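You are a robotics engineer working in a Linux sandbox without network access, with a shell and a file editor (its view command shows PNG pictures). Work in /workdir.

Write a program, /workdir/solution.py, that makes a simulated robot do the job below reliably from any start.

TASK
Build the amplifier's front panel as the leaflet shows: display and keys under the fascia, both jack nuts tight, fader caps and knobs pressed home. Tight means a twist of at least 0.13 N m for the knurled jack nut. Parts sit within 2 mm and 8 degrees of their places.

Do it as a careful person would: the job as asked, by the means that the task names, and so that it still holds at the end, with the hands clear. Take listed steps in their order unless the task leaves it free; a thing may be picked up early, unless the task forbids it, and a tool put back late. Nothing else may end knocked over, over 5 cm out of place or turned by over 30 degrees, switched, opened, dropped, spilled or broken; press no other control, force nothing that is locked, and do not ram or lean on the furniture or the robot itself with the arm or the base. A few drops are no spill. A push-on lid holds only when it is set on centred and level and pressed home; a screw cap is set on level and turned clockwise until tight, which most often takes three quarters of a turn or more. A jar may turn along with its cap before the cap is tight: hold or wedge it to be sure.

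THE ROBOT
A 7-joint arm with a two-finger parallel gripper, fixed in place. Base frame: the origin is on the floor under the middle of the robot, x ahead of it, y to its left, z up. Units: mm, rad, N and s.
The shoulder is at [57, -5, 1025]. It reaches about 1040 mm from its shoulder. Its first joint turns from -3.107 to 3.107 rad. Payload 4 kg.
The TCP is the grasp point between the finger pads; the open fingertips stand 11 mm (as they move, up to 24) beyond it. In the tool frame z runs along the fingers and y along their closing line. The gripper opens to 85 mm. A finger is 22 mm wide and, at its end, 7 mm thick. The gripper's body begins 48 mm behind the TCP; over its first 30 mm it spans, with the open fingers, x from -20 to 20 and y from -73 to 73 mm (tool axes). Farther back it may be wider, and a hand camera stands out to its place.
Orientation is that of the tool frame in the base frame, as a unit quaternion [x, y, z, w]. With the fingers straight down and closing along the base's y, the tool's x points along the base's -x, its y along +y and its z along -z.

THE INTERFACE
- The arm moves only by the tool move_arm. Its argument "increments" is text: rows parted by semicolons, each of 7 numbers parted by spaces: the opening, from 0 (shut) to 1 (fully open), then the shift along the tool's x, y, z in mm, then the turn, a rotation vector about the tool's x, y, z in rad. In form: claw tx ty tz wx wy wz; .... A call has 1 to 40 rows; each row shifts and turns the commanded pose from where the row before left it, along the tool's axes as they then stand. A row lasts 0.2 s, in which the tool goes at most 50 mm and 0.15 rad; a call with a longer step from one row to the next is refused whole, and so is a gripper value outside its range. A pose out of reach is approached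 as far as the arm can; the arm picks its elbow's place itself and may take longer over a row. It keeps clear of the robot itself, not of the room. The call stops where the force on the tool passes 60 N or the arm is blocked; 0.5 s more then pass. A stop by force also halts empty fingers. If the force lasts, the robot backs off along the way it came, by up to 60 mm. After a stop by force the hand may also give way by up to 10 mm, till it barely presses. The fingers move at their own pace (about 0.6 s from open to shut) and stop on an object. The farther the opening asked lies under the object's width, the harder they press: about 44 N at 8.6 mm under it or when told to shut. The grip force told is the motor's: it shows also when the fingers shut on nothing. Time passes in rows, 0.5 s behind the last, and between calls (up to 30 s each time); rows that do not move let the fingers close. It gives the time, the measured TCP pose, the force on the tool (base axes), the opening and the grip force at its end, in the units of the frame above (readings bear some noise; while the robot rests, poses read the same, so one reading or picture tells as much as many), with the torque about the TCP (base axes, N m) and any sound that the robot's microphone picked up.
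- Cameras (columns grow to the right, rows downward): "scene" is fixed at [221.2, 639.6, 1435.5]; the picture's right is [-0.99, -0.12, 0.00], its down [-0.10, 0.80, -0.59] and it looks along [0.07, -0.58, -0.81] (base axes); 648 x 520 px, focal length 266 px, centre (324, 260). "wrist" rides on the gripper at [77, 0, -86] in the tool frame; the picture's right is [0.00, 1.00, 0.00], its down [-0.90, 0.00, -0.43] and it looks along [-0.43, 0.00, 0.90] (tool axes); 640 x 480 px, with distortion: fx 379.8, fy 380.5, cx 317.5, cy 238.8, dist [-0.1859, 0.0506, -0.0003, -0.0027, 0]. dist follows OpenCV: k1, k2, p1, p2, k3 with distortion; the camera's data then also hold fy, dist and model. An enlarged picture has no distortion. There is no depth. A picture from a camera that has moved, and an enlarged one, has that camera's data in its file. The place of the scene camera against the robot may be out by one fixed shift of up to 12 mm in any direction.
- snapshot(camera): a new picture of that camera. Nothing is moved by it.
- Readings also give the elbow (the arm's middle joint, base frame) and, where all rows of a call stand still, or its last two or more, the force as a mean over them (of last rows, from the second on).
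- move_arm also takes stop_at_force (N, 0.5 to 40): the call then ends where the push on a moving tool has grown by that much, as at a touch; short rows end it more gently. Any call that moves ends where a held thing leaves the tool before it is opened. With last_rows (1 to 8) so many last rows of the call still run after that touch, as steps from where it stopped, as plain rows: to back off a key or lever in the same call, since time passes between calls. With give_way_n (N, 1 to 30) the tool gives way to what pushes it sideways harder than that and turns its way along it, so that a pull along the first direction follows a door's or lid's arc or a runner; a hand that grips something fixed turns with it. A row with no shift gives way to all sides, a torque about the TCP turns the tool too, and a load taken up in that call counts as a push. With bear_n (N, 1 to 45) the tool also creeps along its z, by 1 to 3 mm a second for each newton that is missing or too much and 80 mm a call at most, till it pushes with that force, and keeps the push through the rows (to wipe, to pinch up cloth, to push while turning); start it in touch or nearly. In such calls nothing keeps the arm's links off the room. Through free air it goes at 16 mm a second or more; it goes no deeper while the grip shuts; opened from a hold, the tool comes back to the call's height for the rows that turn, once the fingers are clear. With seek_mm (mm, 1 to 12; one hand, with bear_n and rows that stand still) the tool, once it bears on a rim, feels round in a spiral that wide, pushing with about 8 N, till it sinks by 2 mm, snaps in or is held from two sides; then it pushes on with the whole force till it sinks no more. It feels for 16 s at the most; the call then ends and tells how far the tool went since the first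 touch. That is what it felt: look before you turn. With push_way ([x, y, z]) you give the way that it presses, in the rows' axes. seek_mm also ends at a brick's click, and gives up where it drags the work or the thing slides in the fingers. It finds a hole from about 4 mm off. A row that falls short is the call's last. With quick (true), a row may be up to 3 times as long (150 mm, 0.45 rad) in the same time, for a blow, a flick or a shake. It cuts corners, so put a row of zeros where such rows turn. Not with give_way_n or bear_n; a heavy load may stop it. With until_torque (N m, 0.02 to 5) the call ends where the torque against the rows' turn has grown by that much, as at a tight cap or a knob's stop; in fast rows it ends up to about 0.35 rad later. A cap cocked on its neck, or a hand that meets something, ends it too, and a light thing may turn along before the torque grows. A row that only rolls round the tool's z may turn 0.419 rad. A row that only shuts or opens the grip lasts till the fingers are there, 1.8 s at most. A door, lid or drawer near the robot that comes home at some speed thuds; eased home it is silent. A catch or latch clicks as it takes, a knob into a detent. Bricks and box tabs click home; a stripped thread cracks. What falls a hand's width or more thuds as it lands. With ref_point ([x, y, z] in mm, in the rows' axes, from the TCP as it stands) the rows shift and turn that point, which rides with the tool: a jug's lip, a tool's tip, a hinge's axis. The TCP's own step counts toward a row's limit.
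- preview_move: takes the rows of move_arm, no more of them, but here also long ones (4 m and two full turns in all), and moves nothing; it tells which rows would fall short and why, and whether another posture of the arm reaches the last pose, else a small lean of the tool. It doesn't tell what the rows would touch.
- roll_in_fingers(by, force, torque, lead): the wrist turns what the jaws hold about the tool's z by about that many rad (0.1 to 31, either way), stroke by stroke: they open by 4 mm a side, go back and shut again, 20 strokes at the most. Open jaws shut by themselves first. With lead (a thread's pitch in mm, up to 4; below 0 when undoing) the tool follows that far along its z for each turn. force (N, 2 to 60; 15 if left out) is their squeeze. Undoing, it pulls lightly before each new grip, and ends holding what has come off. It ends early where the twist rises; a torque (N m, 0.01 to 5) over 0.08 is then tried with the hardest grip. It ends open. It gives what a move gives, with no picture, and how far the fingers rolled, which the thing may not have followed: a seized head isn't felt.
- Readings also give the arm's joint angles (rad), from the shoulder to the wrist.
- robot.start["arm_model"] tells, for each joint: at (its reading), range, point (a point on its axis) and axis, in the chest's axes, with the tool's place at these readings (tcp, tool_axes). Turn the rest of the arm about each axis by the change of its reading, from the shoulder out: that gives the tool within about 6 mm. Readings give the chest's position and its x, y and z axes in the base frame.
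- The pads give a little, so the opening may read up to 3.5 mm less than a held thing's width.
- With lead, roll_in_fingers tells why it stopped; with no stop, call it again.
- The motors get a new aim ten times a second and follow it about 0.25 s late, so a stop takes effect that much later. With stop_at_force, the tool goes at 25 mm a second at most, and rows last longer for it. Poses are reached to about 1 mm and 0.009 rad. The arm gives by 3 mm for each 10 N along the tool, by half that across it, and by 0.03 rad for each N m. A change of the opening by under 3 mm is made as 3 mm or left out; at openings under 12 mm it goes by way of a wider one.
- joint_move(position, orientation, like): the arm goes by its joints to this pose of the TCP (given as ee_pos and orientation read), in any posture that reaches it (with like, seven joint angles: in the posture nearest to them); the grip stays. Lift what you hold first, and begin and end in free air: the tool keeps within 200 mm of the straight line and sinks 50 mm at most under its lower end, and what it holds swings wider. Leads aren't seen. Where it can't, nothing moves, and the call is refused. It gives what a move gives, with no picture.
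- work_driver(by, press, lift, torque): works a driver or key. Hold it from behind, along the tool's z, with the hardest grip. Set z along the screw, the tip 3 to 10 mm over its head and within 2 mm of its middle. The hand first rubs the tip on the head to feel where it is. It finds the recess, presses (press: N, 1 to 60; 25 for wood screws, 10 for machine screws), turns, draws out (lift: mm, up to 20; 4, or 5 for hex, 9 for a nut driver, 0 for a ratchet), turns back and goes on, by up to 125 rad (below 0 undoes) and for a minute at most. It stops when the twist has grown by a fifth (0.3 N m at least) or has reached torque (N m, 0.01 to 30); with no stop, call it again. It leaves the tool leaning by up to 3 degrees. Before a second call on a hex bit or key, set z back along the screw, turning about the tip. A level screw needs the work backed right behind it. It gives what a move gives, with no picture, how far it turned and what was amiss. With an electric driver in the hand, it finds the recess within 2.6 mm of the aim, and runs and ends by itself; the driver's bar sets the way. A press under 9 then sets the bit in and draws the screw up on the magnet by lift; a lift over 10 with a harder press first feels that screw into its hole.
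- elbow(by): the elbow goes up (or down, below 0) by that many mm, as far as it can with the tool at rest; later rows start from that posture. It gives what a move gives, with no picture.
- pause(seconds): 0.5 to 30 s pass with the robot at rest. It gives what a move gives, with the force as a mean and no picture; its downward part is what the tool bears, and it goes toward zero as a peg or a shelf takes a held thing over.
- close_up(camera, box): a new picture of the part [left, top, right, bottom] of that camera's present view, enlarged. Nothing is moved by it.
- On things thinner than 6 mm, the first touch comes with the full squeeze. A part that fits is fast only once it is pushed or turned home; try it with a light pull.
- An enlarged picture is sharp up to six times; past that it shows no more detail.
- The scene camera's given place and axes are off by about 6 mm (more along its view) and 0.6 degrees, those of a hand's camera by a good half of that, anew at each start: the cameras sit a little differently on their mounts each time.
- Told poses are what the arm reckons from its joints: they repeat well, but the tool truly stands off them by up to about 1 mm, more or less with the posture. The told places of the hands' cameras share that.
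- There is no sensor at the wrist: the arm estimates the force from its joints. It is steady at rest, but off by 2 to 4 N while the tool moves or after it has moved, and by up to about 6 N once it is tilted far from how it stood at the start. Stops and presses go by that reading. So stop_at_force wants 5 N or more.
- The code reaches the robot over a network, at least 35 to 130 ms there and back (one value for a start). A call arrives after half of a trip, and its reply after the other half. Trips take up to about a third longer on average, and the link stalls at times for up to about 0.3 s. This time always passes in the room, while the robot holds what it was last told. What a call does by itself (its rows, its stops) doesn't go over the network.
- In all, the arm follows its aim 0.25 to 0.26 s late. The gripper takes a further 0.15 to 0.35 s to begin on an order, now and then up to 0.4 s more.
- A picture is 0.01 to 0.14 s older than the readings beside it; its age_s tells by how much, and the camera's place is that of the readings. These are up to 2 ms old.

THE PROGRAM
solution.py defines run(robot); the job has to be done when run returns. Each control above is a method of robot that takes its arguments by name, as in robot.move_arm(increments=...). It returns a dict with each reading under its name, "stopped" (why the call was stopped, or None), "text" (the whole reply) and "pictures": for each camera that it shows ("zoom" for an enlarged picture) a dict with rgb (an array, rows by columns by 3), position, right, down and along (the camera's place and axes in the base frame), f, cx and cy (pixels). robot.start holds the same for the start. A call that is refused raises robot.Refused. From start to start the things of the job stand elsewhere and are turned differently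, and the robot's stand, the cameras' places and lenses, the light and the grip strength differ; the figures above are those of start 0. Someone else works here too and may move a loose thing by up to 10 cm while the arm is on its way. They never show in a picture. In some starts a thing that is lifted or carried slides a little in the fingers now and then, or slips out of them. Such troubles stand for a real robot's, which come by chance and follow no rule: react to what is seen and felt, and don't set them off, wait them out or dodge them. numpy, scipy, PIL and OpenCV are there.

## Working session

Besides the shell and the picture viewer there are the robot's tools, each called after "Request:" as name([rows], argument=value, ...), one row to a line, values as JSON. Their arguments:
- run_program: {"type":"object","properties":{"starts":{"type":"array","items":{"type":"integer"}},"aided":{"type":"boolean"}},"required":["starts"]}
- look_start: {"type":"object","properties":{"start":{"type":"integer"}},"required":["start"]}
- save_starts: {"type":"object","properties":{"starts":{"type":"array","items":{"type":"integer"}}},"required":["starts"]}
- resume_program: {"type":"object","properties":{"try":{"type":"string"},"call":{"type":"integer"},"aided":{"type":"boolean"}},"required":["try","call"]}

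Start 0 reads:
clock: 0.0
ee_pos: [452.9, 77.0, 1087.8]
orientation: [0.001, 1.0, -0.002, 0.001]
force: [0.0, 0.0, 0.0]
torque: [0.0, 0.0, 0.0]
width: 85.0
finger_force: 0.0
joint angles: [-0.574, 0.408, -1.148, 1.459, 0.375, 1.513, 2.574]
elbow: [190.9, -95.0, 1412.9]
chest position: [0.3, -0.1, 1024.8]
chest axes: [[1.0, -0.0003, 0.0], [0.0003, 1.0, 0.0], [0.0, 0.0, 1.0]]
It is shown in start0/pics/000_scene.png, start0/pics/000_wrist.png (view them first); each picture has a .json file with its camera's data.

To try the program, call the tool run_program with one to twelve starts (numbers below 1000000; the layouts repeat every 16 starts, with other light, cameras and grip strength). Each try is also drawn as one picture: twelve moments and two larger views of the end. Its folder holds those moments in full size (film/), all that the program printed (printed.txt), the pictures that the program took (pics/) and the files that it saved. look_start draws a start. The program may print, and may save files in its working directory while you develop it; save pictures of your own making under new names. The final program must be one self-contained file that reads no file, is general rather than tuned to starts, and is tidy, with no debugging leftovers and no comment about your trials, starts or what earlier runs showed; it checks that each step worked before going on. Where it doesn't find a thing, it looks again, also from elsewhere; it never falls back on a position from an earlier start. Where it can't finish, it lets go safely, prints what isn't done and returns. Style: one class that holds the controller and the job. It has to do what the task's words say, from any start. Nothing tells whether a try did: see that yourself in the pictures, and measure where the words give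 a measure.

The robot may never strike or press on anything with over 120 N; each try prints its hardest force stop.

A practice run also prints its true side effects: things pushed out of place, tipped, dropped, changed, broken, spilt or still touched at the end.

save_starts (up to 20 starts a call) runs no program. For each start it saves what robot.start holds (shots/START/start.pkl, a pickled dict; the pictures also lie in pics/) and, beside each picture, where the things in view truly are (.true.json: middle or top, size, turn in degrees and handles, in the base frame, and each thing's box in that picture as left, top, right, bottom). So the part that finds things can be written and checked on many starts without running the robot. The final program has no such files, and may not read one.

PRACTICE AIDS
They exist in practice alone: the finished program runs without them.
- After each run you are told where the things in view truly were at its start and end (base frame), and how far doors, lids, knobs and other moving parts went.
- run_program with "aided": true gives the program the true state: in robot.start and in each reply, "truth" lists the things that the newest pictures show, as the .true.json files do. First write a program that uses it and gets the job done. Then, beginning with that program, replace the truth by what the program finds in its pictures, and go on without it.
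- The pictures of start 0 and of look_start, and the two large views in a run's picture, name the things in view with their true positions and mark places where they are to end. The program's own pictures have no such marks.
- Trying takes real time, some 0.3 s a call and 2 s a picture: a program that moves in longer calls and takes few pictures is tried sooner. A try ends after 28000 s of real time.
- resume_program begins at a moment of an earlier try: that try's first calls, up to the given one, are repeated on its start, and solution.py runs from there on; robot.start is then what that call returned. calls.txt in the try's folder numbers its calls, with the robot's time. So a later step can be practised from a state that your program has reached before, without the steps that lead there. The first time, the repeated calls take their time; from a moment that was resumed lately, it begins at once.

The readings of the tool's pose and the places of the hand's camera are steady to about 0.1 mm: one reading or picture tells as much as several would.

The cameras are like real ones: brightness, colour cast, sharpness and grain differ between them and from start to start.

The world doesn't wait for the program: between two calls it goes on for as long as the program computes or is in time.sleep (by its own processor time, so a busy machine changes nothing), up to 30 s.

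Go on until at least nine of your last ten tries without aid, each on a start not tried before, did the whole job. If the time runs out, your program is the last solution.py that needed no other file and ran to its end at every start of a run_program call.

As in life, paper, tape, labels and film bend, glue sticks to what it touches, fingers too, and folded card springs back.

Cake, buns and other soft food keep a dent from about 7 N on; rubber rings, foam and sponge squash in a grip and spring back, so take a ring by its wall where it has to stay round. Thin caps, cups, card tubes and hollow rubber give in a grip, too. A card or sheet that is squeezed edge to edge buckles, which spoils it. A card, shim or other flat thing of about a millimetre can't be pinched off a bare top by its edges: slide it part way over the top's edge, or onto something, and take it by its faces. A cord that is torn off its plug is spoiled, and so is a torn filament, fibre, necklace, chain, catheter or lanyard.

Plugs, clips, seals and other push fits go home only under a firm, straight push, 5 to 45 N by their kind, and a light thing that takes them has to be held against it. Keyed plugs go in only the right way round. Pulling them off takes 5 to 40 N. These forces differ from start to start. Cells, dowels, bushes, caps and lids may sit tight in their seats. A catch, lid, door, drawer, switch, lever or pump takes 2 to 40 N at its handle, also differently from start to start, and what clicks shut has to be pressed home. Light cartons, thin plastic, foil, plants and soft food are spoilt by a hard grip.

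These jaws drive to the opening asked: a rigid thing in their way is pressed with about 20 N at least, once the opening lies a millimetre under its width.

```bash
cd /workdir; ls -laR . | head -50; cat start0/pics/*.json; nproc; free -g; python3 -c "import cv2, scipy, numpy; print(cv2.__version__, scipy.__version__, numpy.__version__)"
```

```text
.:
total 16
drwxr-xr-x  4 agent agent 4096 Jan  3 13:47 .
drwxr-xr-x 22 root  root  4096 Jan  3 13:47 ..
drwxr-xr-x  2 agent agent 4096 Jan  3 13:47 pics
drwxr-xr-x  3 agent agent 4096 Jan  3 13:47 start0

./pics:
total 8
drwxr-xr-x 2 agent agent 4096 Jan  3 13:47 .
drwxr-xr-x 4 agent agent 4096 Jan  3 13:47 ..

./start0:
total 12
drwxr-xr-x 3 agent agent 4096 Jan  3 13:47 .
drwxr-xr-x 4 agent agent 4096 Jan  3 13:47 ..
drwxr-xr-x 2 agent agent 4096 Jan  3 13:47 pics

./start0/pics:
total 1004
drwxr-xr-x 2 agent agent   4096 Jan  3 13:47 .
drwxr-xr-x 3 agent agent   4096 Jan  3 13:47 ..
-rw-r--r-- 1 agent agent    196 Jan  1  1970 000_scene.json
-rw-r--r-- 1 agent agent 548201 Jan  1  1970 000_scene.png
-rw-r--r-- 1 agent agent    272 Jan  1  1970 000_wrist.json
-rw-r--r-- 1 agent agent 461441 Jan  1  1970 000_wrist.png
{"position": [221.2, 639.6, 1435.5], "right": [-0.993, -0.1182, 0.0], "down": [-0.0955, 0.8026, -0.5888], "along": [0.0696, -0.5847, -0.8083], "f": 266.4, "cx": 324.0, "cy": 260.0, "age_s": 0.043}{"position": [376.6, 77.6, 1174.1], "right": [0.0025, 1.0, -0.0035], "down": [0.902, -0.0007, 0.4318], "along": [0.4318, -0.0042, -0.902], "f": 379.8, "cx": 317.5, "cy": 238.8, "fy": 380.5, "dist": [-0.1859, 0.0506, -0.0003, -0.0027, 0], "model": "radial", "age_s": 0.041}2
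               total        used        free      shared  buff/cache   available
Mem:               3           0           3           0           0           3
Swap:              0           0           0
4.12.0 1.16.1 2.3.5
```

View /workdir/start0/pics/000_scene.png

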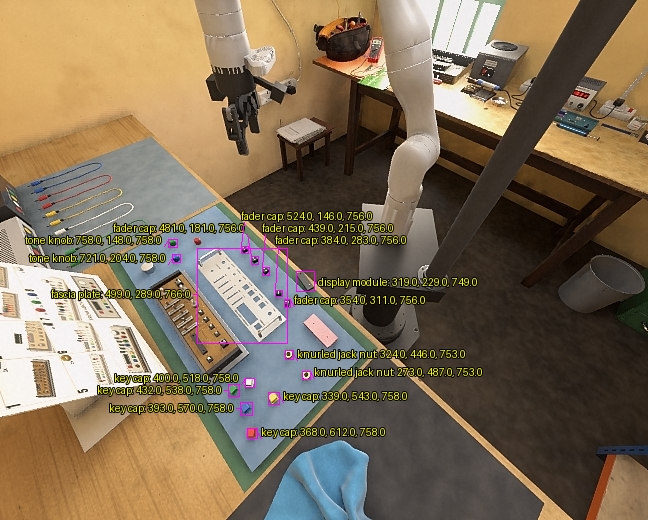

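View /workdir/start0/pics/000_wrist.png

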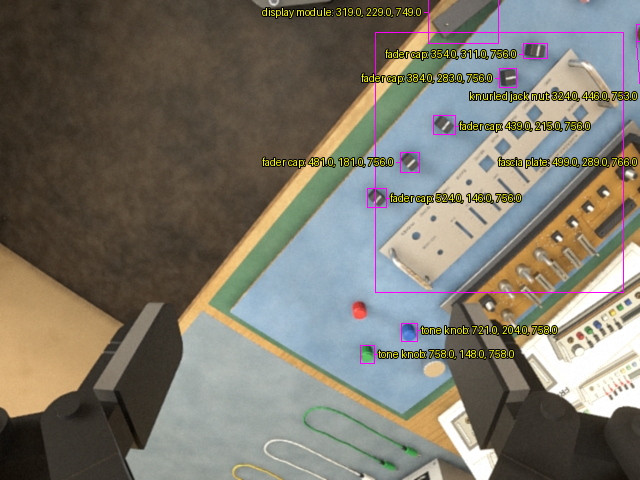

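Request:
save_starts(starts=[0,1,2,3,4,5,6,7,8,9,10,11,12,13,14,15])

```text
shots/0: start.pkl, pics/000_scene.true.json, pics/000_wrist.true.json
shots/1: start.pkl, pics/000_scene.true.json, pics/000_wrist.true.json
shots/2: start.pkl, pics/000_scene.true.json, pics/000_wrist.true.json
shots/3: start.pkl, pics/000_scene.true.json, pics/000_wrist.true.json
shots/4: start.pkl, pics/000_scene.true.json, pics/000_wrist.true.json
shots/5: start.pkl, pics/000_scene.true.json, pics/000_wrist.true.json
shots/6: start.pkl, pics/000_scene.true.json, pics/000_wrist.true.json
shots/7: start.pkl, pics/000_scene.true.json, pics/000_wrist.true.json
shots/8: start.pkl, pics/000_scene.true.json, pics/000_wrist.true.json
shots/9: start.pkl, pics/000_scene.true.json, pics/000_wrist.true.json
shots/10: start.pkl, pics/000_scene.true.json, pics/000_wrist.true.json
shots/11: start.pkl, pics/000_scene.true.json, pics/000_wrist.true.json
shots/12: start.pkl, pics/000_scene.true.json, pics/000_wrist.true.json
shots/13: start.pkl, pics/000_scene.true.json, pics/000_wrist.true.json
shots/14: start.pkl, pics/000_scene.true.json, pics/000_wrist.true.json
shots/15: start.pkl, pics/000_scene.true.json, pics/000_wrist.true.json
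```

Request:
look_start(start=1)

```text
clock: 0.0
ee_pos: [280.9, 334.5, 1096.3]
orientation: [0.0, 1.0, 0.0, 0.0]
force: [0.0, 0.0, 0.0]
torque: [0.0, 0.0, 0.0]
width: 85.3
finger_force: 0.0
joint angles: [0.963, 0.211, -0.024, 1.457, 0.005, 1.473, 2.152]
elbow: [115.1, 69.0, 1436.1]
chest position: [0.2, -0.0, 1024.8]
chest axes: [[1.0, 0.0001, 0.0], [-0.0001, 1.0, 0.0], [0.0, 0.0, 1.0]]
pictures: runs/002_start1/pics/000_scene.png, runs/002_start1/pics/000_wrist.png
```

```bash
cd /workdir; ls -R shots/0 runs; cat shots/0/pics/000_scene.true.json; echo; cat shots/0/pics/000_wrist.true.json; python3 -c "
import pickle
s=pickle.load(open('shots/0/start.pkl','rb'))
for k,v in s.items():
    if k=='pictures':
        for c,p in v.items(): print(c,{a:(b if a!='rgb' else b.shape) for a,b in p.items()})
    else: print(k,repr(v))
"
```

```text
runs:
002_start1

runs/002_start1:
pics

runs/002_start1/pics:
000_scene.json
000_scene.png
000_wrist.json
000_wrist.png

shots/0:
pics
start.pkl

shots/0/pics:
000_scene.json
000_scene.png
000_scene.true.json
000_wrist.json
000_wrist.png
000_wrist.true.json
{"time_s": 0.0, "things": [{"name": "fascia plate", "centre": [499.0, 289.0, 766.0], "size": [320.0, 88.0, 35.0], "yaw": -39.0, "tilt": 0, "foot_top_z": [749.0, 784.0], "box": [197, 248, 287, 343]}, {"name": "display module", "centre": [319.0, 229.0, 749.0], "size": [66.0, 22.0, 17.0], "yaw": 131.0, "tilt": 180, "foot_top_z": [740.0, 757.0], "box": [296, 271, 314, 291]}, {"name": "key cap", "centre": [368.0, 612.0, 758.0], "size": [17.0, 17.0, 18.0], "yaw": 7.0, "tilt": 0, "foot_top_z": [749.0, 767.0], "box": [247, 428, 257, 438]}, {"name": "key cap", "centre": [393.0, 570.0, 758.0], "size": [17.0, 17.0, 18.0], "yaw": -39.0, "tilt": 0, "foot_top_z": [749.0, 767.0], "box": [240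, 402, 252, 415]}, {"name": "key cap", "centre": [432.0, 538.0, 758.0], "size": [17.0, 17.0, 18.0], "yaw": -34.0, "tilt": 0, "foot_top_z": [749.0, 767.0], "box": [228, 384, 239, 396]}, {"name": "key cap", "centre": [339.0, 543.0, 758.0], "size": [17.0, 17.0, 18.0], "yaw": -44.0, "tilt": 0, "foot_top_z": [749.0, 767.0], "box": [268, 392, 279, 404]}, {"name": "key cap", "centre": [400.0, 518.0, 758.0], "size": [17.0, 17.0, 18.0], "yaw": -86.0, "tilt": 0, "foot_top_z": [749.0, 767.0], "box": [245, 378, 254, 387]}, {"name": "knurled jack nut", "centre": [273.0, 487.0, 753.0], "size": [18.0, 18.0, 9.0], "yaw": -39.0, "tilt": 0, "foot_top_z": [749.0, 758.0], "box": [302, 371, 310, 379]}, {"name": "knurled jack nut", "centre": [324.0, 446.0, 753.0], "size": [18.0, 18.0, 9.0], "yaw": -39.0, "tilt": 0, "foot_top_z": [749.0, 758.0], "box": [285, 350, 293, 359]}, {"name": "fader cap", "centre": [354.0, 311.0, 756.0], "size": [12.0, 16.0, 14.0], "yaw": -3.0, "tilt": 0, "foot_top_z": [749.0, 763.0], "box": [284, 299, 290, 307]}, {"name": "fader cap", "centre": [384.0, 283.0, 756.0], "size": [12.0, 16.0, 14.0], "yaw": -75.0, "tilt": 0, "foot_top_z": [749.0, 763.0], "box": [275, 290, 282, 296]}, {"name": "fader cap", "centre": [439.0, 215.0, 756.0], "size": [12.0, 16.0, 14.0], "yaw": -35.0, "tilt": 0, "foot_top_z": [749.0, 763.0], "box": [262, 267, 269, 275]}, {"name": "fader cap", "centre": [481.0, 181.0, 756.0], "size": [12.0, 16.0, 14.0], "yaw": -43.0, "tilt": 0, "foot_top_z": [749.0, 763.0], "box": [251, 256, 258, 264]}, {"name": "fader cap", "centre": [524.0, 146.0, 756.0], "size": [12.0, 16.0, 14.0], "yaw": -39.0, "tilt": 0, "foot_top_z": [749.0, 763.0], "box": [241, 246, 248, 253]}, {"name": "tone knob", "centre": [721.0, 204.0, 758.0], "size": [18.0, 18.0, 19.0], "yaw": -39.0,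 "tilt": 0, "foot_top_z": [749.0, 768.0], "box": [172, 254, 180, 262]}, {"name": "tone knob", "centre": [758.0, 148.0, 758.0], "size": [18.0, 18.0, 19.0], "yaw": -39.0, "tilt": 0, "foot_top_z": [749.0, 768.0], "box": [168, 239, 177, 247]}]}
{"time_s": 0.0, "things": [{"name": "fascia plate", "centre": [499.0, 289.0, 766.0], "size": [320.0, 88.0, 35.0], "yaw": -39.0, "tilt": 0, "foot_top_z": [749.0, 784.0], "box": [375, 32, 623, 292]}, {"name": "display module", "centre": [319.0, 229.0, 749.0], "size": [66.0, 22.0, 17.0], "yaw": 131.0, "tilt": 180, "foot_top_z": [740.0, 757.0], "box": [428, -23, 498, 43]}, {"name": "key cap", "centre": [368.0, 612.0, 758.0], "size": [17.0, 17.0, 18.0], "yaw": 7.0, "tilt": 0, "foot_top_z": [749.0, 767.0]}, {"name": "key cap", "centre": [393.0, 570.0, 758.0], "size": [17.0, 17.0, 18.0], "yaw": -39.0, "tilt": 0, "foot_top_z": [749.0, 767.0]}, {"name": "key cap", "centre": [432.0, 538.0, 758.0], "size": [17.0, 17.0, 18.0], "yaw": -34.0, "tilt": 0, "foot_top_z": [749.0, 767.0]}, {"name": "key cap", "centre": [339.0, 543.0, 758.0], "size": [17.0, 17.0, 18.0], "yaw": -44.0, "tilt": 0, "foot_top_z": [749.0, 767.0]}, {"name": "key cap", "centre": [400.0, 518.0, 758.0], "size": [17.0, 17.0, 18.0], "yaw": -86.0, "tilt": 0, "foot_top_z": [749.0, 767.0]}, {"name": "knurled jack nut", "centre": [273.0, 487.0, 753.0], "size": [18.0, 18.0, 9.0], "yaw": -39.0, "tilt": 0, "foot_top_z": [749.0, 758.0]}, {"name": "knurled jack nut", "centre": [324.0, 446.0, 753.0], "size": [18.0, 18.0, 9.0], "yaw": -39.0, "tilt": 0, "foot_top_z": [749.0, 758.0], "box": [636, 24, 644, 41]}, {"name": "fader cap", "centre": [354.0, 311.0, 756.0], "size": [12.0, 16.0, 14.0], "yaw": -3.0, "tilt": 0, "foot_top_z": [749.0, 763.0], "box": [523, 43, 547, 58]}, {"name": "fader cap", "centre":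 [384.0, 283.0, 756.0], "size": [12.0, 16.0, 14.0], "yaw": -75.0, "tilt": 0, "foot_top_z": [749.0, 763.0], "box": [499, 68, 516, 87]}, {"name": "fader cap", "centre": [439.0, 215.0, 756.0], "size": [12.0, 16.0, 14.0], "yaw": -35.0, "tilt": 0, "foot_top_z": [749.0, 763.0], "box": [433, 115, 455, 134]}, {"name": "fader cap", "centre": [481.0, 181.0, 756.0], "size": [12.0, 16.0, 14.0], "yaw": -43.0, "tilt": 0, "foot_top_z": [749.0, 763.0], "box": [400, 152, 419, 172]}, {"name": "fader cap", "centre": [524.0, 146.0, 756.0], "size": [12.0, 16.0, 14.0], "yaw": -39.0, "tilt": 0, "foot_top_z": [749.0, 763.0], "box": [367, 188, 386, 207]}, {"name": "tone knob", "centre": [721.0, 204.0, 758.0], "size": [18.0, 18.0, 19.0], "yaw": -39.0, "tilt": 0, "foot_top_z": [749.0, 768.0], "box": [401, 323, 417, 341]}, {"name": "tone knob", "centre": [758.0, 148.0, 758.0], "size": [18.0, 18.0, 19.0], "yaw": -39.0, "tilt": 0, "foot_top_z": [749.0, 768.0], "box": [360, 345, 374, 363]}]}stopped None
text 'clock: 0.0\nee_pos: [452.9, 77.0, 1087.8]\norientation: [0.001, 1.0, -0.002, 0.001]\nforce: [0.0, 0.0, 0.0]\ntorque: [0.0, 0.0, 0.0]\nwidth: 85.0\nfinger_force: 0.0\njoint angles: [-0.574, 0.408, -1.148, 1.459, 0.375, 1.513, 2.574]\nelbow: [190.9, -95.0, 1412.9]\nchest position: [0.3, -0.1, 1024.8]\nchest axes: [[1.0, -0.0003, 0.0], [0.0003, 1.0, 0.0], [0.0, 0.0, 1.0]]'
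clock 0.0
ee_pos [452.9, 77.0, 1087.8]
orientation [0.001, 1.0, -0.002, 0.001]
force [0.0, 0.0, 0.0]
torque [0.0, 0.0, 0.0]
width 85.0
finger_force 0.0
joint angles [-0.574, 0.408, -1.148, 1.459, 0.375, 1.513, 2.574]
elbow [190.9, -95.0, 1412.9]
chest position [0.3, -0.1, 1024.8]
chest axes [[1.0, -0.0003, 0.0], [0.0003, 1.0, 0.0], [0.0, 0.0, 1.0]]
scene {'position': array([ 221.2,  639.6, 1435.5]), 'right': array([-0.993 , -0.1182,  0.    ]), 'down': array([-0.0955,  0.8026, -0.5888]), 'along': array([ 0.0696, -0.5847, -0.8083]), 'f': 266.4, 'cx': 324.0, 'cy': 260.0, 'age_s': 0.043, 'rgb': (520, 648, 3)}
wrist {'position': array([ 376.6,   77.6, 1174.1]), 'right': array([ 0.0025,  1.    , -0.0035]), 'down': array([ 9.020e-01, -7.000e-04,  4.318e-01]), 'along': array([ 0.4318, -0.0042, -0.902 ]), 'f': 379.8, 'cx': 317.5, 'cy': 238.8, 'fy': 380.5, 'dist': array([-0.1859,  0.0506, -0.0003, -0.0027,  0.    ]), 'model': 'radial', 'age_s': 0.041, 'rgb': (480, 640, 3)}
arm_model {'at': [-0.57369, 0.40753, -1.1493, 1.45857, 0.37472, 1.51303, 2.57471], 'range': [[-3.05433, 3.05433], [-2.19911, 2.19911], [-3.05433, 3.05433], [0.03491, 2.53073], [-3.05433, 3.05433], [-2.04204, 2.04204], [-3.05433, 3.05433]], 'point': [[60.0, 0.0, -128.4], [57.1, -4.5, 0.0], [123.7, -55.1, 193.1], [190.6, -95.3, 388.6], [363.3, 21.2, 378.7], [452.5, 78.0, 372.5], [452.6, 77.6, 205.1]], 'axis': [[0.0, 0.0, 1.0], [0.5428, 0.8399, 0.0], [-0.3329, 0.2152, -0.9181], [-0.4815, 0.7984, 0.3617], [-0.8429, -0.5348, 0.0584], [-0.5359, 0.8443, -0.0039], [-0.0015, 0.0037, 1.0]], 'slides': [False, False, False, False, False, False, False], 'tcp': [452.8, 77.0, 63.0], 'tool_axes': [[-1.0, 0.0012, -0.0015], [0.0012, 1.0, -0.0037], [0.0015, -0.0037, -1.0]]}
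```

View /workdir/runs/002_start1/pics/000_scene.png

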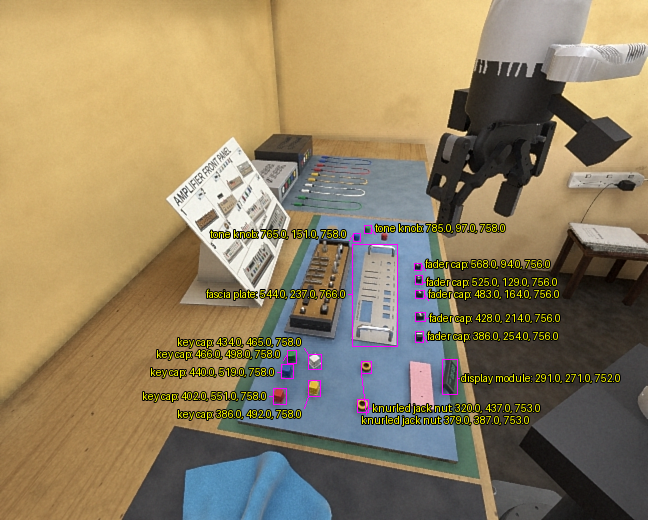

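View /workdir/runs/002_start1/pics/000_wrist.png

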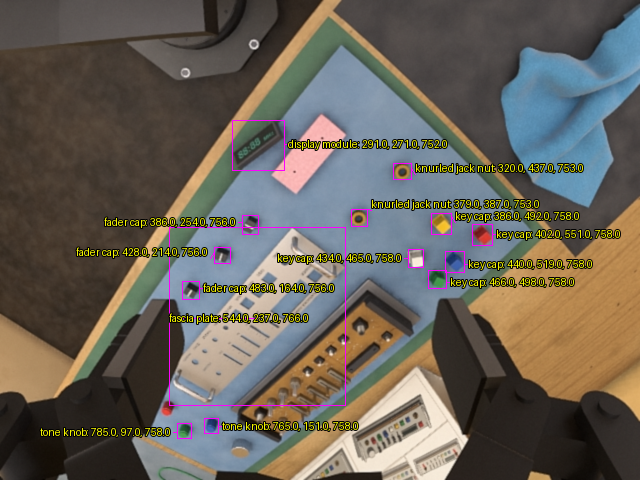

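```bash
cd /workdir; python3 -c "
import json,pickle
for s in range(16):
    st=pickle.load(open(f'shots/{s}/start.pkl','rb'))
    t=json.load(open(f'shots/{s}/pics/000_scene.true.json'))['things']
    print('==',s,st['ee_pos'],st['orientation'],st['chest position'],st['scene']['position'], st['wrist']['f'], st['wrist'].get('dist'), st['wrist']['rgb'].shape, st['scene']['rgb'].shape, st['scene']['f'])
    for x in t:
        if x['name'] in('fascia plate','display module') or x['tilt']!=0: print('  ',x['name'],x['centre'],x['size'],x['yaw'],x['tilt'],x['foot_top_z'])
    print('   ',[x['name'] for x in t if x['name'] not in ('fascia plate','display module','key cap','fader cap','knurled jack nut')], len(t))
"
python3 -c "
import pickle,numpy as np
from PIL import Image
for g in range(4):
    W=Image.new('RGB',(1296,1040))
    for i in range(4):
        st=pickle.load(open(f'shots/{g*4+i}/start.pkl','rb'))
        W.paste(Image.fromarray(st['scene']['rgb']),((i%2)*648,(i//2)*520))
    W.save(f'pics/scenes{g}.png')
"
```

```text
Traceback (most recent call last):
  File "<string>", line 6, in <module>
    print('==',s,st['ee_pos'],st['orientation'],st['chest position'],st['scene']['position'], st['wrist']['f'], st['wrist'].get('dist'), st['wrist']['rgb'].shape, st['scene']['rgb'].shape, st['scene']['f'])
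                                                                     ~~^^^^^^^^^
KeyError: 'scene'
Traceback (most recent call last):
  File "<string>", line 8, in <module>
    W.paste(Image.fromarray(st['scene']['rgb']),((i%2)*648,(i//2)*520))
                            ~~^^^^^^^^^
KeyError: 'scene'
```

```bash
cd /workdir; python3 -c "
import json,pickle
for s in range(16):
    st=pickle.load(open(f'shots/{s}/start.pkl','rb'))
    P=st['pictures']
    t=json.load(open(f'shots/{s}/pics/000_scene.true.json'))['things']
    print('==',s,st['ee_pos'],st['orientation'],st['chest position'],P['scene']['position'], P['wrist']['f'], P['wrist'].get('dist'), P['wrist']['rgb'].shape, P['scene']['rgb'].shape, P['scene']['f'])
    for x in t:
        if x['name'] in('fascia plate','display module') or x['tilt']!=0: print('  ',x['name'],x['centre'],x['size'],x['yaw'],x['tilt'],x['foot_top_z'])
    print('   ',[x['name'] for x in t if x['name'] not in ('fascia plate','display module','key cap','fader cap','knurled jack nut')], len(t))
"
python3 -c "
import pickle,numpy as np
from PIL import Image
for g in range(4):
    W=Image.new('RGB',(1296,1040))
    for i in range(4):
        st=pickle.load(open(f'shots/{g*4+i}/start.pkl','rb'))
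        W.paste(Image.fromarray(st['pictures']['scene']['rgb']),((i%2)*648,(i//2)*520))
    W.save(f'pics/scenes{g}.png')
"
```

```text
== 0 [452.9, 77.0, 1087.8] [0.001, 1.0, -0.002, 0.001] [0.3, -0.1, 1024.8] [ 221.2  639.6 1435.5] 379.8 [-0.1859  0.0506 -0.0003 -0.0027  0.    ] (480, 640, 3) (520, 648, 3) 266.4
   fascia plate [499.0, 289.0, 766.0] [320.0, 88.0, 35.0] -39.0 0 [749.0, 784.0]
   display module [319.0, 229.0, 749.0] [66.0, 22.0, 17.0] 131.0 180 [740.0, 757.0]
    ['tone knob', 'tone knob'] 16
== 1 [280.9, 334.5, 1096.3] [0.0, 1.0, 0.0, 0.0] [0.2, -0.0, 1024.8] [  62.7  643.  1279.7] 379.8 [-0.1859  0.0506 -0.0003 -0.0027  0.    ] (480, 640, 3) (520, 648, 3) 336.6
   fascia plate [544.0, 237.0, 766.0] [320.0, 88.0, 35.0] -40.0 0 [749.0, 784.0]
   display module [291.0, 271.0, 752.0] [66.0, 22.0, 17.0] 126.0 44 [734.0, 770.0]
    ['tone knob', 'tone knob'] 16
== 2 [384.0, 371.5, 1003.4] [0.0, 1.0, 0.001, 0.001] [0.1, -0.0, 1024.9] [ 219.4  646.6 1432.4] 379.8 [-0.1859  0.0506 -0.0003 -0.0027  0.    ] (480, 640, 3) (520, 648, 3) 284.0
   fascia plate [312.0, 455.0, 766.0] [320.0, 88.0, 35.0] 2.0 0 [749.0, 784.0]
   display module [-50.0, 437.0, 753.0] [66.0, 22.0, 17.0] 45.0 11 [738.0, 768.0]
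    ['tone knob', 'tone knob'] 16
== 3 [507.7, -104.8, 1064.8] [0.0, 1.0, 0.0, 0.001] [0.1, -0.1, 1024.9] [ 406.7  639.3 1277.4] 379.8 [-0.1859  0.0506 -0.0003 -0.0027  0.    ] (480, 640, 3) (520, 648, 3) 252.9
   fascia plate [607.0, 174.0, 766.0] [320.0, 88.0, 35.0] -44.0 0 [749.0, 784.0]
   display module [542.0, 551.0, 747.0] [66.0, 22.0, 17.0] 103.0 37 [734.0, 761.0]
    ['tone knob', 'tone knob'] 16
== 4 [364.9, 370.0, 1005.0] [-0.001, 1.0, 0.001, 0.0] [-0.1, -0.1, 1024.7] [  54.6 -485.4 1440.9] 379.8 [-0.1859  0.0506 -0.0003 -0.0027  0.    ] (480, 640, 3) (520, 648, 3) 249.8
   fascia plate [581.0, 187.0, 766.0] [320.0, 88.0, 35.0] -47.0 0 [749.0, 784.0]
   display module [370.0, 185.0, 747.0] [66.0, 22.0, 17.0] -39.0 37 [734.0, 761.0]
    ['tone knob', 'tone knob'] 16
== 5 [459.0, 29.6, 1103.5] [0.0, 1.0, 0.0, 0.001] [0.1, -0.0, 1024.8] [  56.4 -640.7 1436.2] 379.8 [-0.1859  0.0506 -0.0003 -0.0027  0.    ] (480, 640, 3) (520, 648, 3) 247.7
   fascia plate [529.0, 132.0, 766.0] [320.0, 88.0, 35.0] -51.0 0 [749.0, 784.0]
   display module [383.0, 434.0, 758.0] [66.0, 22.0, 17.0] 31.0 0 [749.0, 766.0]
    ['tone knob', 'tone knob'] 16
== 6 [310.8, 290.4, 1010.2] [0.0, 1.0, 0.001, 0.0] [-0.1, -0.1, 1025.0] [  57.1  499.6 1433.6] 379.8 [-0.1859  0.0506 -0.0003 -0.0027  0.    ] (480, 640, 3) (520, 648, 3) 282.5
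   fascia plate [318.0, 400.0, 766.0] [320.0, 88.0, 35.0] -6.0 0 [749.0, 784.0]
   display module [108.0, 304.0, 758.0] [66.0, 22.0, 17.0] -156.0 0 [749.0, 766.0]
    ['tone knob', 'tone knob'] 16
== 7 [494.6, -210.4, 1051.7] [0.0, 1.0, 0.0, 0.0] [-0.0, 0.2, 1024.9] [  58.6  639.2 1278.7] 379.8 [-0.1859  0.0506 -0.0003 -0.0027  0.    ] (480, 640, 3) (520, 648, 3) 260.8
   fascia plate [564.0, 163.0, 766.0] [320.0, 88.0, 35.0] -42.0 0 [749.0, 784.0]
   display module [358.0, 157.0, 753.0] [66.0, 22.0, 17.0] -70.0 15 [736.0, 769.0]
    ['tone knob', 'volume knob'] 16
== 8 [360.8, -284.8, 1045.1] [0.001, 1.0, 0.0, 0.0] [-0.0, 0.0, 1024.9] [  54.   635.3 1440.7] 379.8 [-0.1859  0.0506 -0.0003 -0.0027  0.    ] (480, 640, 3) (520, 648, 3) 297.3
   fascia plate [441.0, -183.0, 766.0] [320.0, 88.0, 35.0] -85.0 0 [749.0, 784.0]
   display module [277.0, -6.0, 753.0] [66.0, 22.0, 17.0] -42.0 11 [738.0, 768.0]
    ['tone knob', 'tone knob'] 16
== 9 [450.5, 98.5, 1103.3] [0.0, 1.0, 0.001, -0.002] [0.0, 0.1, 1024.9] [  60.5  494.3 1436.8] 379.8 [-0.1859  0.0506 -0.0003 -0.0027  0.    ] (480, 640, 3) (520, 648, 3) 318.1
   fascia plate [622.0, 138.0, 766.0] [320.0, 88.0, 35.0] -47.0 0 [749.0, 784.0]
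   display module [403.0, 172.0, 753.0] [66.0, 22.0, 17.0] 29.0 22 [735.0, 770.0]
    ['tone knob', 'tone knob'] 16
== 10 [269.2, -373.2, 1069.5] [-0.001, 1.0, 0.0, 0.0] [-0.1, 0.0, 1024.9] [ 395.4 -640.4 1275.7] 379.8 [-0.1859  0.0506 -0.0003 -0.0027  0.    ] (480, 640, 3) (520, 648, 3) 248.5
   fascia plate [373.0, -329.0, 766.0] [320.0, 88.0, 35.0] -96.0 0 [749.0, 784.0]
   display module [376.0, -7.0, 758.0] [66.0, 22.0, 17.0] 99.0 0 [749.0, 766.0]
    ['tone knob', 'tone knob'] 16
== 11 [189.7, 418.6, 1087.4] [-0.001, 1.0, 0.0, 0.0] [0.0, -0.0, 1024.9] [ 396.7  496.2 1432.8] 379.8 [-0.1859  0.0506 -0.0003 -0.0027  0.    ] (480, 640, 3) (520, 648, 3) 321.3
   fascia plate [560.0, 258.0, 766.0] [320.0, 88.0, 35.0] -41.0 0 [749.0, 784.0]
   display module [419.0, 392.0, 758.0] [66.0, 22.0, 17.0] 56.0 0 [749.0, 766.0]
    ['tone knob', 'tone knob'] 16
== 12 [232.7, -396.5, 1064.6] [0.0, 1.0, 0.0, 0.0] [0.0, 0.0, 1024.9] [ 225.4  635.9 1440.4] 379.8 [-0.1859  0.0506 -0.0003 -0.0027  0.    ] (480, 640, 3) (520, 648, 3) 271.7
   fascia plate [382.0, -299.0, 766.0] [320.0, 88.0, 35.0] 82.0 0 [749.0, 784.0]
   display module [245.0, -17.0, 752.0] [66.0, 22.0, 17.0] 145.0 25 [735.0, 770.0]
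    ['tone knob', 'tone knob'] 16
== 13 [452.0, -84.7, 1036.2] [0.001, 1.0, 0.0, 0.0] [0.1, -0.1, 1024.8] [  59.6 -489.4 1279.3] 379.8 [-0.1859  0.0506 -0.0003 -0.0027  0.    ] (480, 640, 3) (520, 648, 3) 297.7
   fascia plate [540.0, 156.0, 766.0] [320.0, 88.0, 35.0] -49.0 0 [749.0, 784.0]
   display module [263.0, 257.0, 752.0] [66.0, 22.0, 17.0] -120.0 24 [735.0, 770.0]
    ['tone knob', 'tone knob', 'tone knob', 'volume knob'] 16
== 14 [368.2, 252.4, 1010.5] [0.001, 1.0, 0.0, 0.0] [0.0, 0.0, 1024.7] [ 228.9 -639.  1439.1] 379.8 [-0.1859  0.0506 -0.0003 -0.0027  0.    ] (480, 640, 3) (520, 648, 3) 287.4
   fascia plate [574.0, 240.0, 766.0] [320.0, 88.0, 35.0] -45.0 0 [749.0, 784.0]
   display module [305.0, 324.0, 754.0] [66.0, 22.0, 17.0] 67.0 13 [737.0, 770.0]
    ['tone knob', 'tone knob'] 16
== 15 [522.6, -147.9, 1015.8] [0.0, 1.0, 0.0, -0.001] [0.1, -0.0, 1024.8] [  58.2  489.  1438.6] 379.8 [-0.1859  0.0506 -0.0003 -0.0027  0.    ] (480, 640, 3) (520, 648, 3) 281.1
   fascia plate [414.0, -176.0, 766.0] [320.0, 88.0, 35.0] -86.0 0 [749.0, 784.0]
   display module [442.0, 177.0, 753.0] [66.0, 22.0, 17.0] -110.0 15 [737.0, 769.0]
    ['tone knob', 'tone knob', 'tone knob', 'volume knob', 'control board', 'blue job board'] 16
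```

View /workdir/pics/scenes0.png

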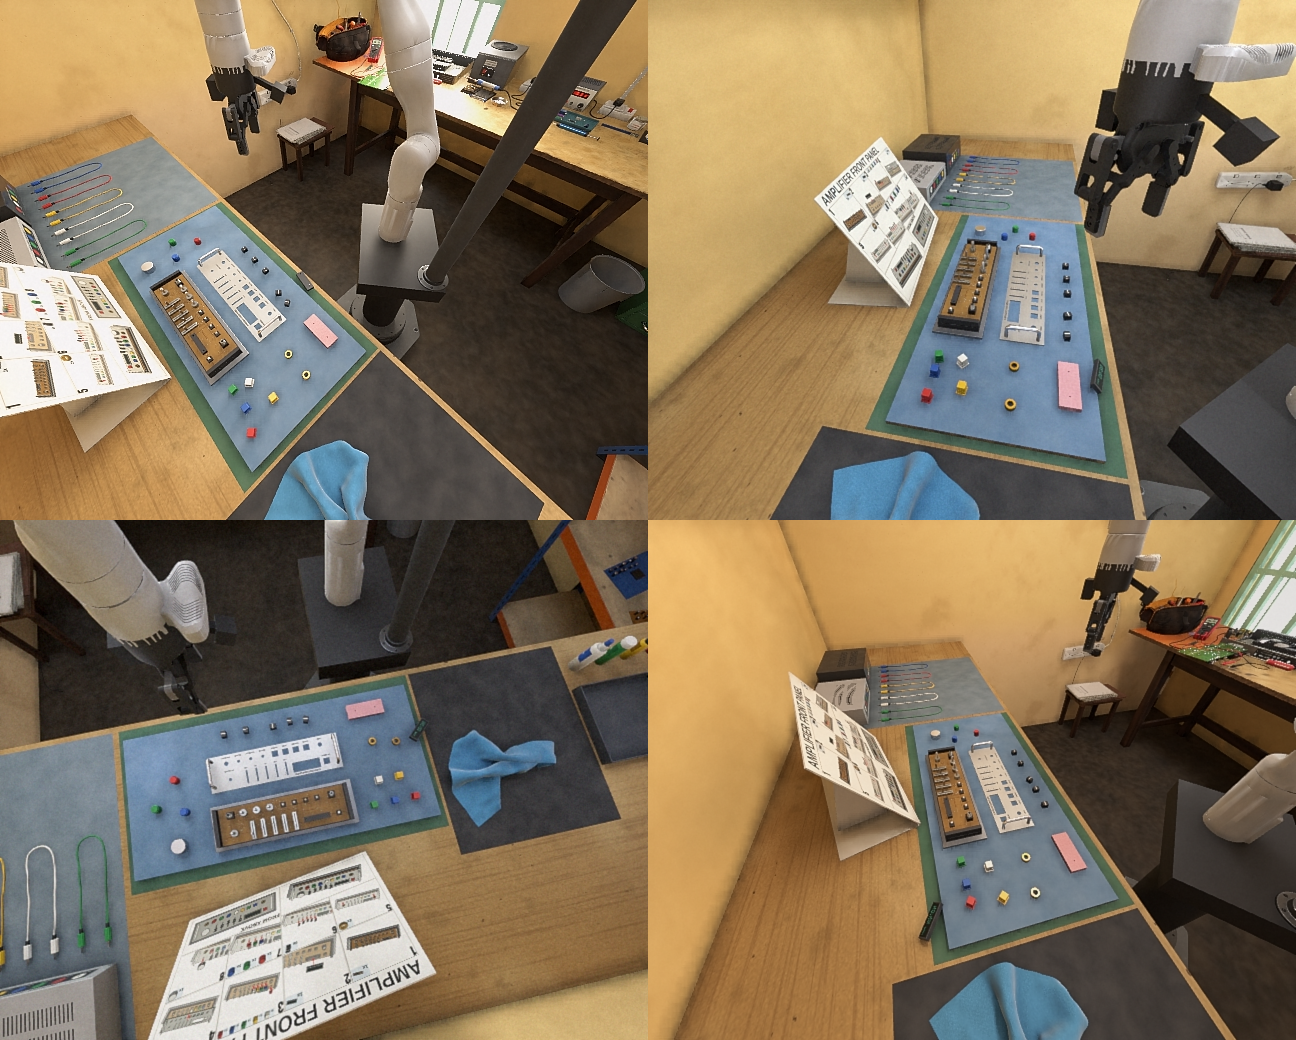

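```bash
cd /workdir; python3 -c "
import json,pickle
for s in (5,6,13,15):
    t=json.load(open(f'shots/{s}/pics/000_scene.true.json'))
    print('==',s,t.keys())
    for x in t['things']: print(x)
"
python3 -c "
import pickle,numpy as np
from PIL import Image
for g in range(4):
    W=Image.new('RGB',(1280,960))
    for i in range(4):
        st=pickle.load(open(f'shots/{g*4+i}/start.pkl','rb'))
        W.paste(Image.fromarray(st['pictures']['wrist']['rgb']),((i%2)*640,(i//2)*480))
    W.save(f'pics/wrists{g}.png')
"
```

```text
== 5 dict_keys(['time_s', 'things'])
{'name': 'fascia plate', 'centre': [529.0, 132.0, 766.0], 'size': [320.0, 88.0, 35.0], 'yaw': -51.0, 'tilt': 0, 'foot_top_z': [749.0, 784.0], 'box': [277, 182, 352, 211]}
{'name': 'display module', 'centre': [383.0, 434.0, 758.0], 'size': [66.0, 22.0, 17.0], 'yaw': 31.0, 'tilt': 0, 'foot_top_z': [749.0, 766.0], 'box': [249, 170, 261, 179]}
{'name': 'key cap', 'centre': [448.0, 466.0, 758.0], 'size': [17.0, 17.0, 18.0], 'yaw': -56.0, 'tilt': 0, 'foot_top_z': [749.0, 767.0]}
{'name': 'key cap', 'centre': [480.0, 428.0, 758.0], 'size': [17.0, 17.0, 18.0], 'yaw': -51.0, 'tilt': 0, 'foot_top_z': [749.0, 767.0]}
{'name': 'key cap', 'centre': [512.0, 389.0, 758.0], 'size': [17.0, 17.0, 18.0], 'yaw': -46.0, 'tilt': 0, 'foot_top_z': [749.0, 767.0]}
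{'name': 'key cap', 'centre': [422.0, 412.0, 758.0], 'size': [17.0, 17.0, 18.0], 'yaw': -56.0, 'tilt': 0, 'foot_top_z': [749.0, 767.0]}
{'name': 'key cap', 'centre': [453.0, 374.0, 758.0], 'size': [17.0, 17.0, 18.0], 'yaw': -51.0, 'tilt': 0, 'foot_top_z': [749.0, 767.0]}
{'name': 'knurled jack nut', 'centre': [346.0, 370.0, 753.0], 'size': [18.0, 18.0, 9.0], 'yaw': -51.0, 'tilt': 0, 'foot_top_z': [749.0, 758.0]}
{'name': 'knurled jack nut', 'centre': [380.0, 334.0, 753.0], 'size': [18.0, 18.0, 9.0], 'yaw': 22.0, 'tilt': 0, 'foot_top_z': [749.0, 758.0]}
{'name': 'fader cap', 'centre': [386.0, 156.0, 756.0], 'size': [12.0, 16.0, 14.0], 'yaw': -55.0, 'tilt': 0, 'foot_top_z': [749.0, 763.0]}
{'name': 'fader cap', 'centre': [421.0, 114.0, 756.0], 'size': [12.0, 16.0, 14.0], 'yaw': -51.0, 'tilt': 0, 'foot_top_z': [749.0, 763.0]}
{'name': 'fader cap', 'centre': [456.0, 71.0, 756.0], 'size': [12.0, 16.0, 14.0], 'yaw': -47.0, 'tilt': 0, 'foot_top_z': [749.0, 763.0]}
{'name': 'fader cap', 'centre': [491.0, 29.0, 756.0], 'size': [12.0, 16.0, 14.0], 'yaw': -55.0, 'tilt': 0, 'foot_top_z': [749.0, 763.0]}
{'name': 'fader cap', 'centre': [519.0, 5.0, 756.0], 'size': [12.0, 16.0, 14.0], 'yaw': 154.0, 'tilt': 0, 'foot_top_z': [749.0, 763.0]}
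{'name': 'tone knob', 'centre': [730.0, 6.0, 758.0], 'size': [18.0, 18.0, 19.0], 'yaw': -51.0, 'tilt': 0, 'foot_top_z': [749.0, 768.0]}
{'name': 'tone knob', 'centre': [756.0, -57.0, 758.0], 'size': [18.0, 18.0, 19.0], 'yaw': -51.0, 'tilt': 0, 'foot_top_z': [749.0, 768.0]}
== 6 dict_keys(['time_s', 'things'])
{'name': 'fascia plate', 'centre': [318.0, 400.0, 766.0], 'size': [320.0, 88.0, 35.0], 'yaw': -6.0, 'tilt': 0, 'foot_top_z': [749.0, 784.0], 'box': [334, 213, 372, 336]}
{'name': 'display module', 'centre': [108.0, 304.0, 758.0], 'size': [66.0, 22.0, 17.0], 'yaw': -156.0, 'tilt': 0, 'foot_top_z': [749.0, 766.0], 'box': [394, 338, 420, 370]}
{'name': 'key cap', 'centre': [27.0, 583.0, 758.0], 'size': [17.0, 17.0, 18.0], 'yaw': -11.0, 'tilt': 0, 'foot_top_z': [749.0, 767.0], 'box': [278, 400, 287, 410]}
{'name': 'key cap', 'centre': [76.0, 578.0, 758.0], 'size': [17.0, 17.0, 18.0], 'yaw': -6.0, 'tilt': 0, 'foot_top_z': [749.0, 767.0], 'box': [280, 375, 289, 383]}
{'name': 'key cap', 'centre': [126.0, 572.0, 758.0], 'size': [17.0, 17.0, 18.0], 'yaw': -1.0, 'tilt': 0, 'foot_top_z': [749.0, 767.0], 'box': [283, 351, 291, 359]}
{'name': 'key cap', 'centre': [45.0, 526.0, 758.0], 'size': [17.0, 17.0, 18.0], 'yaw': -11.0, 'tilt': 0, 'foot_top_z': [749.0, 767.0], 'box': [305, 388, 314, 398]}
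{'name': 'key cap', 'centre': [79.0, 517.0, 758.0], 'size': [17.0, 17.0, 18.0], 'yaw': 81.0, 'tilt': 0, 'foot_top_z': [749.0, 767.0], 'box': [308, 371, 317, 380]}
{'name': 'knurled jack nut', 'centre': [21.0, 443.0, 753.0], 'size': [18.0, 18.0, 9.0], 'yaw': -6.0, 'tilt': 0, 'foot_top_z': [749.0, 758.0], 'box': [344, 397, 353, 407]}
{'name': 'knurled jack nut', 'centre': [86.0, 436.0, 753.0], 'size': [18.0, 18.0, 9.0], 'yaw': -6.0, 'tilt': 0, 'foot_top_z': [749.0, 758.0], 'box': [345, 365, 353, 374]}
{'name': 'fader cap', 'centre': [198.0, 317.0, 756.0], 'size': [12.0, 16.0, 14.0], 'yaw': -10.0, 'tilt': 0, 'foot_top_z': [749.0, 763.0], 'box': [389, 312, 397, 318]}
{'name': 'fader cap', 'centre': [253.0, 311.0, 756.0], 'size': [12.0, 16.0, 14.0], 'yaw': -6.0, 'tilt': 0, 'foot_top_z': [749.0, 763.0], 'box': [388, 289, 396, 296]}
{'name': 'fader cap', 'centre': [307.0, 305.0, 756.0], 'size': [12.0, 16.0, 14.0], 'yaw': -2.0, 'tilt': 0, 'foot_top_z': [749.0, 763.0], 'box': [387, 269, 395, 275]}
{'name': 'fader cap', 'centre': [362.0, 299.0, 756.0], 'size': [12.0, 16.0, 14.0], 'yaw': -10.0, 'tilt': 0, 'foot_top_z': [749.0, 763.0], 'box': [386, 249, 393, 256]}
{'name': 'fader cap', 'centre': [417.0, 293.0, 756.0], 'size': [12.0, 16.0, 14.0], 'yaw': -6.0, 'tilt': 0, 'foot_top_z': [749.0, 763.0], 'box': [385, 231, 392, 237]}
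{'name': 'tone knob', 'centre': [550.0, 449.0, 758.0], 'size': [18.0, 18.0, 19.0], 'yaw': -6.0, 'tilt': 0, 'foot_top_z': [749.0, 768.0], 'box': [323, 192, 330, 201]}
{'name': 'tone knob', 'centre': [605.0, 429.0, 758.0], 'size': [18.0, 18.0, 19.0], 'yaw': 80.0, 'tilt': 0, 'foot_top_z': [749.0, 768.0], 'box': [329, 176, 335, 185]}
== 13 dict_keys(['time_s', 'things'])
{'name': 'fascia plate', 'centre': [540.0, 156.0, 766.0], 'size': [320.0, 88.0, 35.0], 'yaw': -49.0, 'tilt': 0, 'foot_top_z': [749.0, 784.0], 'box': [244, 226, 349, 254]}
{'name': 'display module', 'centre': [263.0, 257.0, 752.0], 'size': [66.0, 22.0, 17.0], 'yaw': -120.0, 'tilt': 24, 'foot_top_z': [735.0, 770.0], 'box': [195, 253, 205, 272]}
{'name': 'key cap', 'centre': [451.0, 489.0, 758.0], 'size': [17.0, 17.0, 18.0], 'yaw': -54.0, 'tilt': 0, 'foot_top_z': [749.0, 767.0], 'box': [219, 210, 225, 216]}
{'name': 'key cap', 'centre': [484.0, 451.0, 758.0], 'size': [17.0, 17.0, 18.0], 'yaw': -49.0, 'tilt': 0, 'foot_top_z': [749.0, 767.0], 'box': [232, 211, 239, 217]}
{'name': 'key cap', 'centre': [517.0, 413.0, 758.0], 'size': [17.0, 17.0, 18.0], 'yaw': -44.0, 'tilt': 0, 'foot_top_z': [749.0, 767.0], 'box': [246, 211, 252, 218]}
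{'name': 'key cap', 'centre': [426.0, 434.0, 758.0], 'size': [17.0, 17.0, 18.0], 'yaw': -54.0, 'tilt': 0, 'foot_top_z': [749.0, 767.0], 'box': [220, 217, 226, 224]}
{'name': 'key cap', 'centre': [459.0, 397.0, 758.0], 'size': [17.0, 17.0, 18.0], 'yaw': -49.0, 'tilt': 0, 'foot_top_z': [749.0, 767.0], 'box': [233, 218, 240, 225]}
{'name': 'fader cap', 'centre': [396.0, 178.0, 756.0], 'size': [12.0, 16.0, 14.0], 'yaw': -53.0, 'tilt': 0, 'foot_top_z': [749.0, 763.0], 'box': [251, 252, 258, 260]}
{'name': 'fader cap', 'centre': [432.0, 136.0, 756.0], 'size': [12.0, 16.0, 14.0], 'yaw': -49.0, 'tilt': 0, 'foot_top_z': [749.0, 763.0], 'box': [270, 254, 276, 261]}
{'name': 'fader cap', 'centre': [468.0, 94.0, 756.0], 'size': [12.0, 16.0, 14.0], 'yaw': -45.0, 'tilt': 0, 'foot_top_z': [749.0, 763.0], 'box': [289, 255, 294, 262]}
{'name': 'fader cap', 'centre': [485.0, 45.0, 756.0], 'size': [12.0, 16.0, 14.0], 'yaw': 47.0, 'tilt': 0, 'foot_top_z': [749.0, 763.0], 'box': [304, 260, 310, 267]}
{'name': 'fader cap', 'centre': [540.0, 11.0, 756.0], 'size': [12.0, 16.0, 14.0], 'yaw': -49.0, 'tilt': 0, 'foot_top_z': [749.0, 763.0]}
{'name': 'tone knob', 'centre': [743.0, 35.0, 758.0], 'size': [18.0, 18.0, 19.0], 'yaw': -49.0, 'tilt': 0, 'foot_top_z': [749.0, 768.0], 'box': [366, 228, 373, 236]}
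{'name': 'tone knob', 'centre': [746.0, -24.0, 758.0], 'size': [18.0, 18.0, 19.0], 'yaw': 84.0, 'tilt': 0, 'foot_top_z': [749.0, 768.0], 'box': [381, 235, 387, 243]}
{'name': 'tone knob', 'centre': [693.0, -29.0, 758.0], 'size': [18.0, 18.0, 19.0], 'yaw': -49.0, 'tilt': 0, 'foot_top_z': [749.0, 768.0], 'box': [371, 242, 378, 250]}
{'name': 'volume knob', 'centre': [812.0, 85.0, 759.0], 'size': [32.0, 32.0, 20.0], 'yaw': -122.0, 'tilt': 0, 'foot_top_z': [749.0, 769.0], 'box': [367, 215, 376, 224]}
== 15 dict_keys(['time_s', 'things'])
{'name': 'fascia plate', 'centre': [414.0, -176.0, 766.0], 'size': [320.0, 88.0, 35.0], 'yaw': -86.0, 'tilt': 0, 'foot_top_z': [749.0, 784.0], 'box': [320, 243, 383, 308]}
{'name': 'display module', 'centre': [442.0, 177.0, 753.0], 'size': [66.0, 22.0, 17.0], 'yaw': -110.0, 'tilt': 15, 'foot_top_z': [737.0, 769.0], 'box': [268, 327, 292, 347]}
{'name': 'key cap', 'centre': [541.0, 144.0, 758.0], 'size': [17.0, 17.0, 18.0], 'yaw': -91.0, 'tilt': 0, 'foot_top_z': [749.0, 767.0], 'box': [261, 309, 268, 318]}
{'name': 'key cap', 'centre': [544.0, 94.0, 758.0], 'size': [17.0, 17.0, 18.0], 'yaw': -86.0, 'tilt': 0, 'foot_top_z': [749.0, 767.0], 'box': [271, 299, 279, 307]}
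{'name': 'key cap', 'centre': [548.0, 45.0, 758.0], 'size': [17.0, 17.0, 18.0], 'yaw': -81.0, 'tilt': 0, 'foot_top_z': [749.0, 767.0], 'box': [281, 289, 288, 297]}
{'name': 'key cap', 'centre': [488.0, 115.0, 758.0], 'size': [17.0, 17.0, 18.0], 'yaw': -91.0, 'tilt': 0, 'foot_top_z': [749.0, 767.0], 'box': [280, 311, 287, 320]}
{'name': 'key cap', 'centre': [492.0, 65.0, 758.0], 'size': [17.0, 17.0, 18.0], 'yaw': -86.0, 'tilt': 0, 'foot_top_z': [749.0, 767.0], 'box': [290, 300, 297, 309]}
{'name': 'knurled jack nut', 'centre': [391.0, 138.0, 753.0], 'size': [18.0, 18.0, 9.0], 'yaw': 21.0, 'tilt': 0, 'foot_top_z': [749.0, 758.0], 'box': [300, 333, 307, 340]}
{'name': 'knurled jack nut', 'centre': [398.0, 47.0, 753.0], 'size': [18.0, 18.0, 9.0], 'yaw': 87.0, 'tilt': 0, 'foot_top_z': [749.0, 758.0], 'box': [317, 312, 324, 318]}
{'name': 'fader cap', 'centre': [315.0, -47.0, 756.0], 'size': [12.0, 16.0, 14.0], 'yaw': 175.0, 'tilt': 0, 'foot_top_z': [749.0, 763.0], 'box': [356, 304, 363, 311]}
{'name': 'tone knob', 'centre': [506.0, -395.0, 758.0], 'size': [18.0, 18.0, 19.0], 'yaw': -86.0, 'tilt': 0, 'foot_top_z': [749.0, 768.0]}
{'name': 'tone knob', 'centre': [491.0, -461.0, 758.0], 'size': [18.0, 18.0, 19.0], 'yaw': -86.0, 'tilt': 0, 'foot_top_z': [749.0, 768.0]}
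{'name': 'tone knob', 'centre': [413.0, -414.0, 758.0], 'size': [18.0, 18.0, 19.0], 'yaw': -154.0, 'tilt': 0, 'foot_top_z': [749.0, 768.0]}
{'name': 'volume knob', 'centre': [583.0, -409.0, 759.0], 'size': [32.0, 32.0, 20.0], 'yaw': -86.0, 'tilt': 0, 'foot_top_z': [749.0, 769.0], 'box': [345, 224, 353, 232]}
{'name': 'control board', 'centre': [544.0, -166.0, 776.0], 'size': [336.0, 104.0, 55.0], 'yaw': -86.0, 'tilt': 0, 'foot_top_z': [749.0, 804.0], 'box': [285, 231, 356, 294]}
{'name': 'blue job board', 'centre': [449.0, -173.0, 749.0], 'size': [720.0, 340.0, 19.0], 'yaw': -86.0, 'tilt': 0, 'foot_top_z': [740.0, 759.0], 'box': [240, 215, 421, 376]}
```

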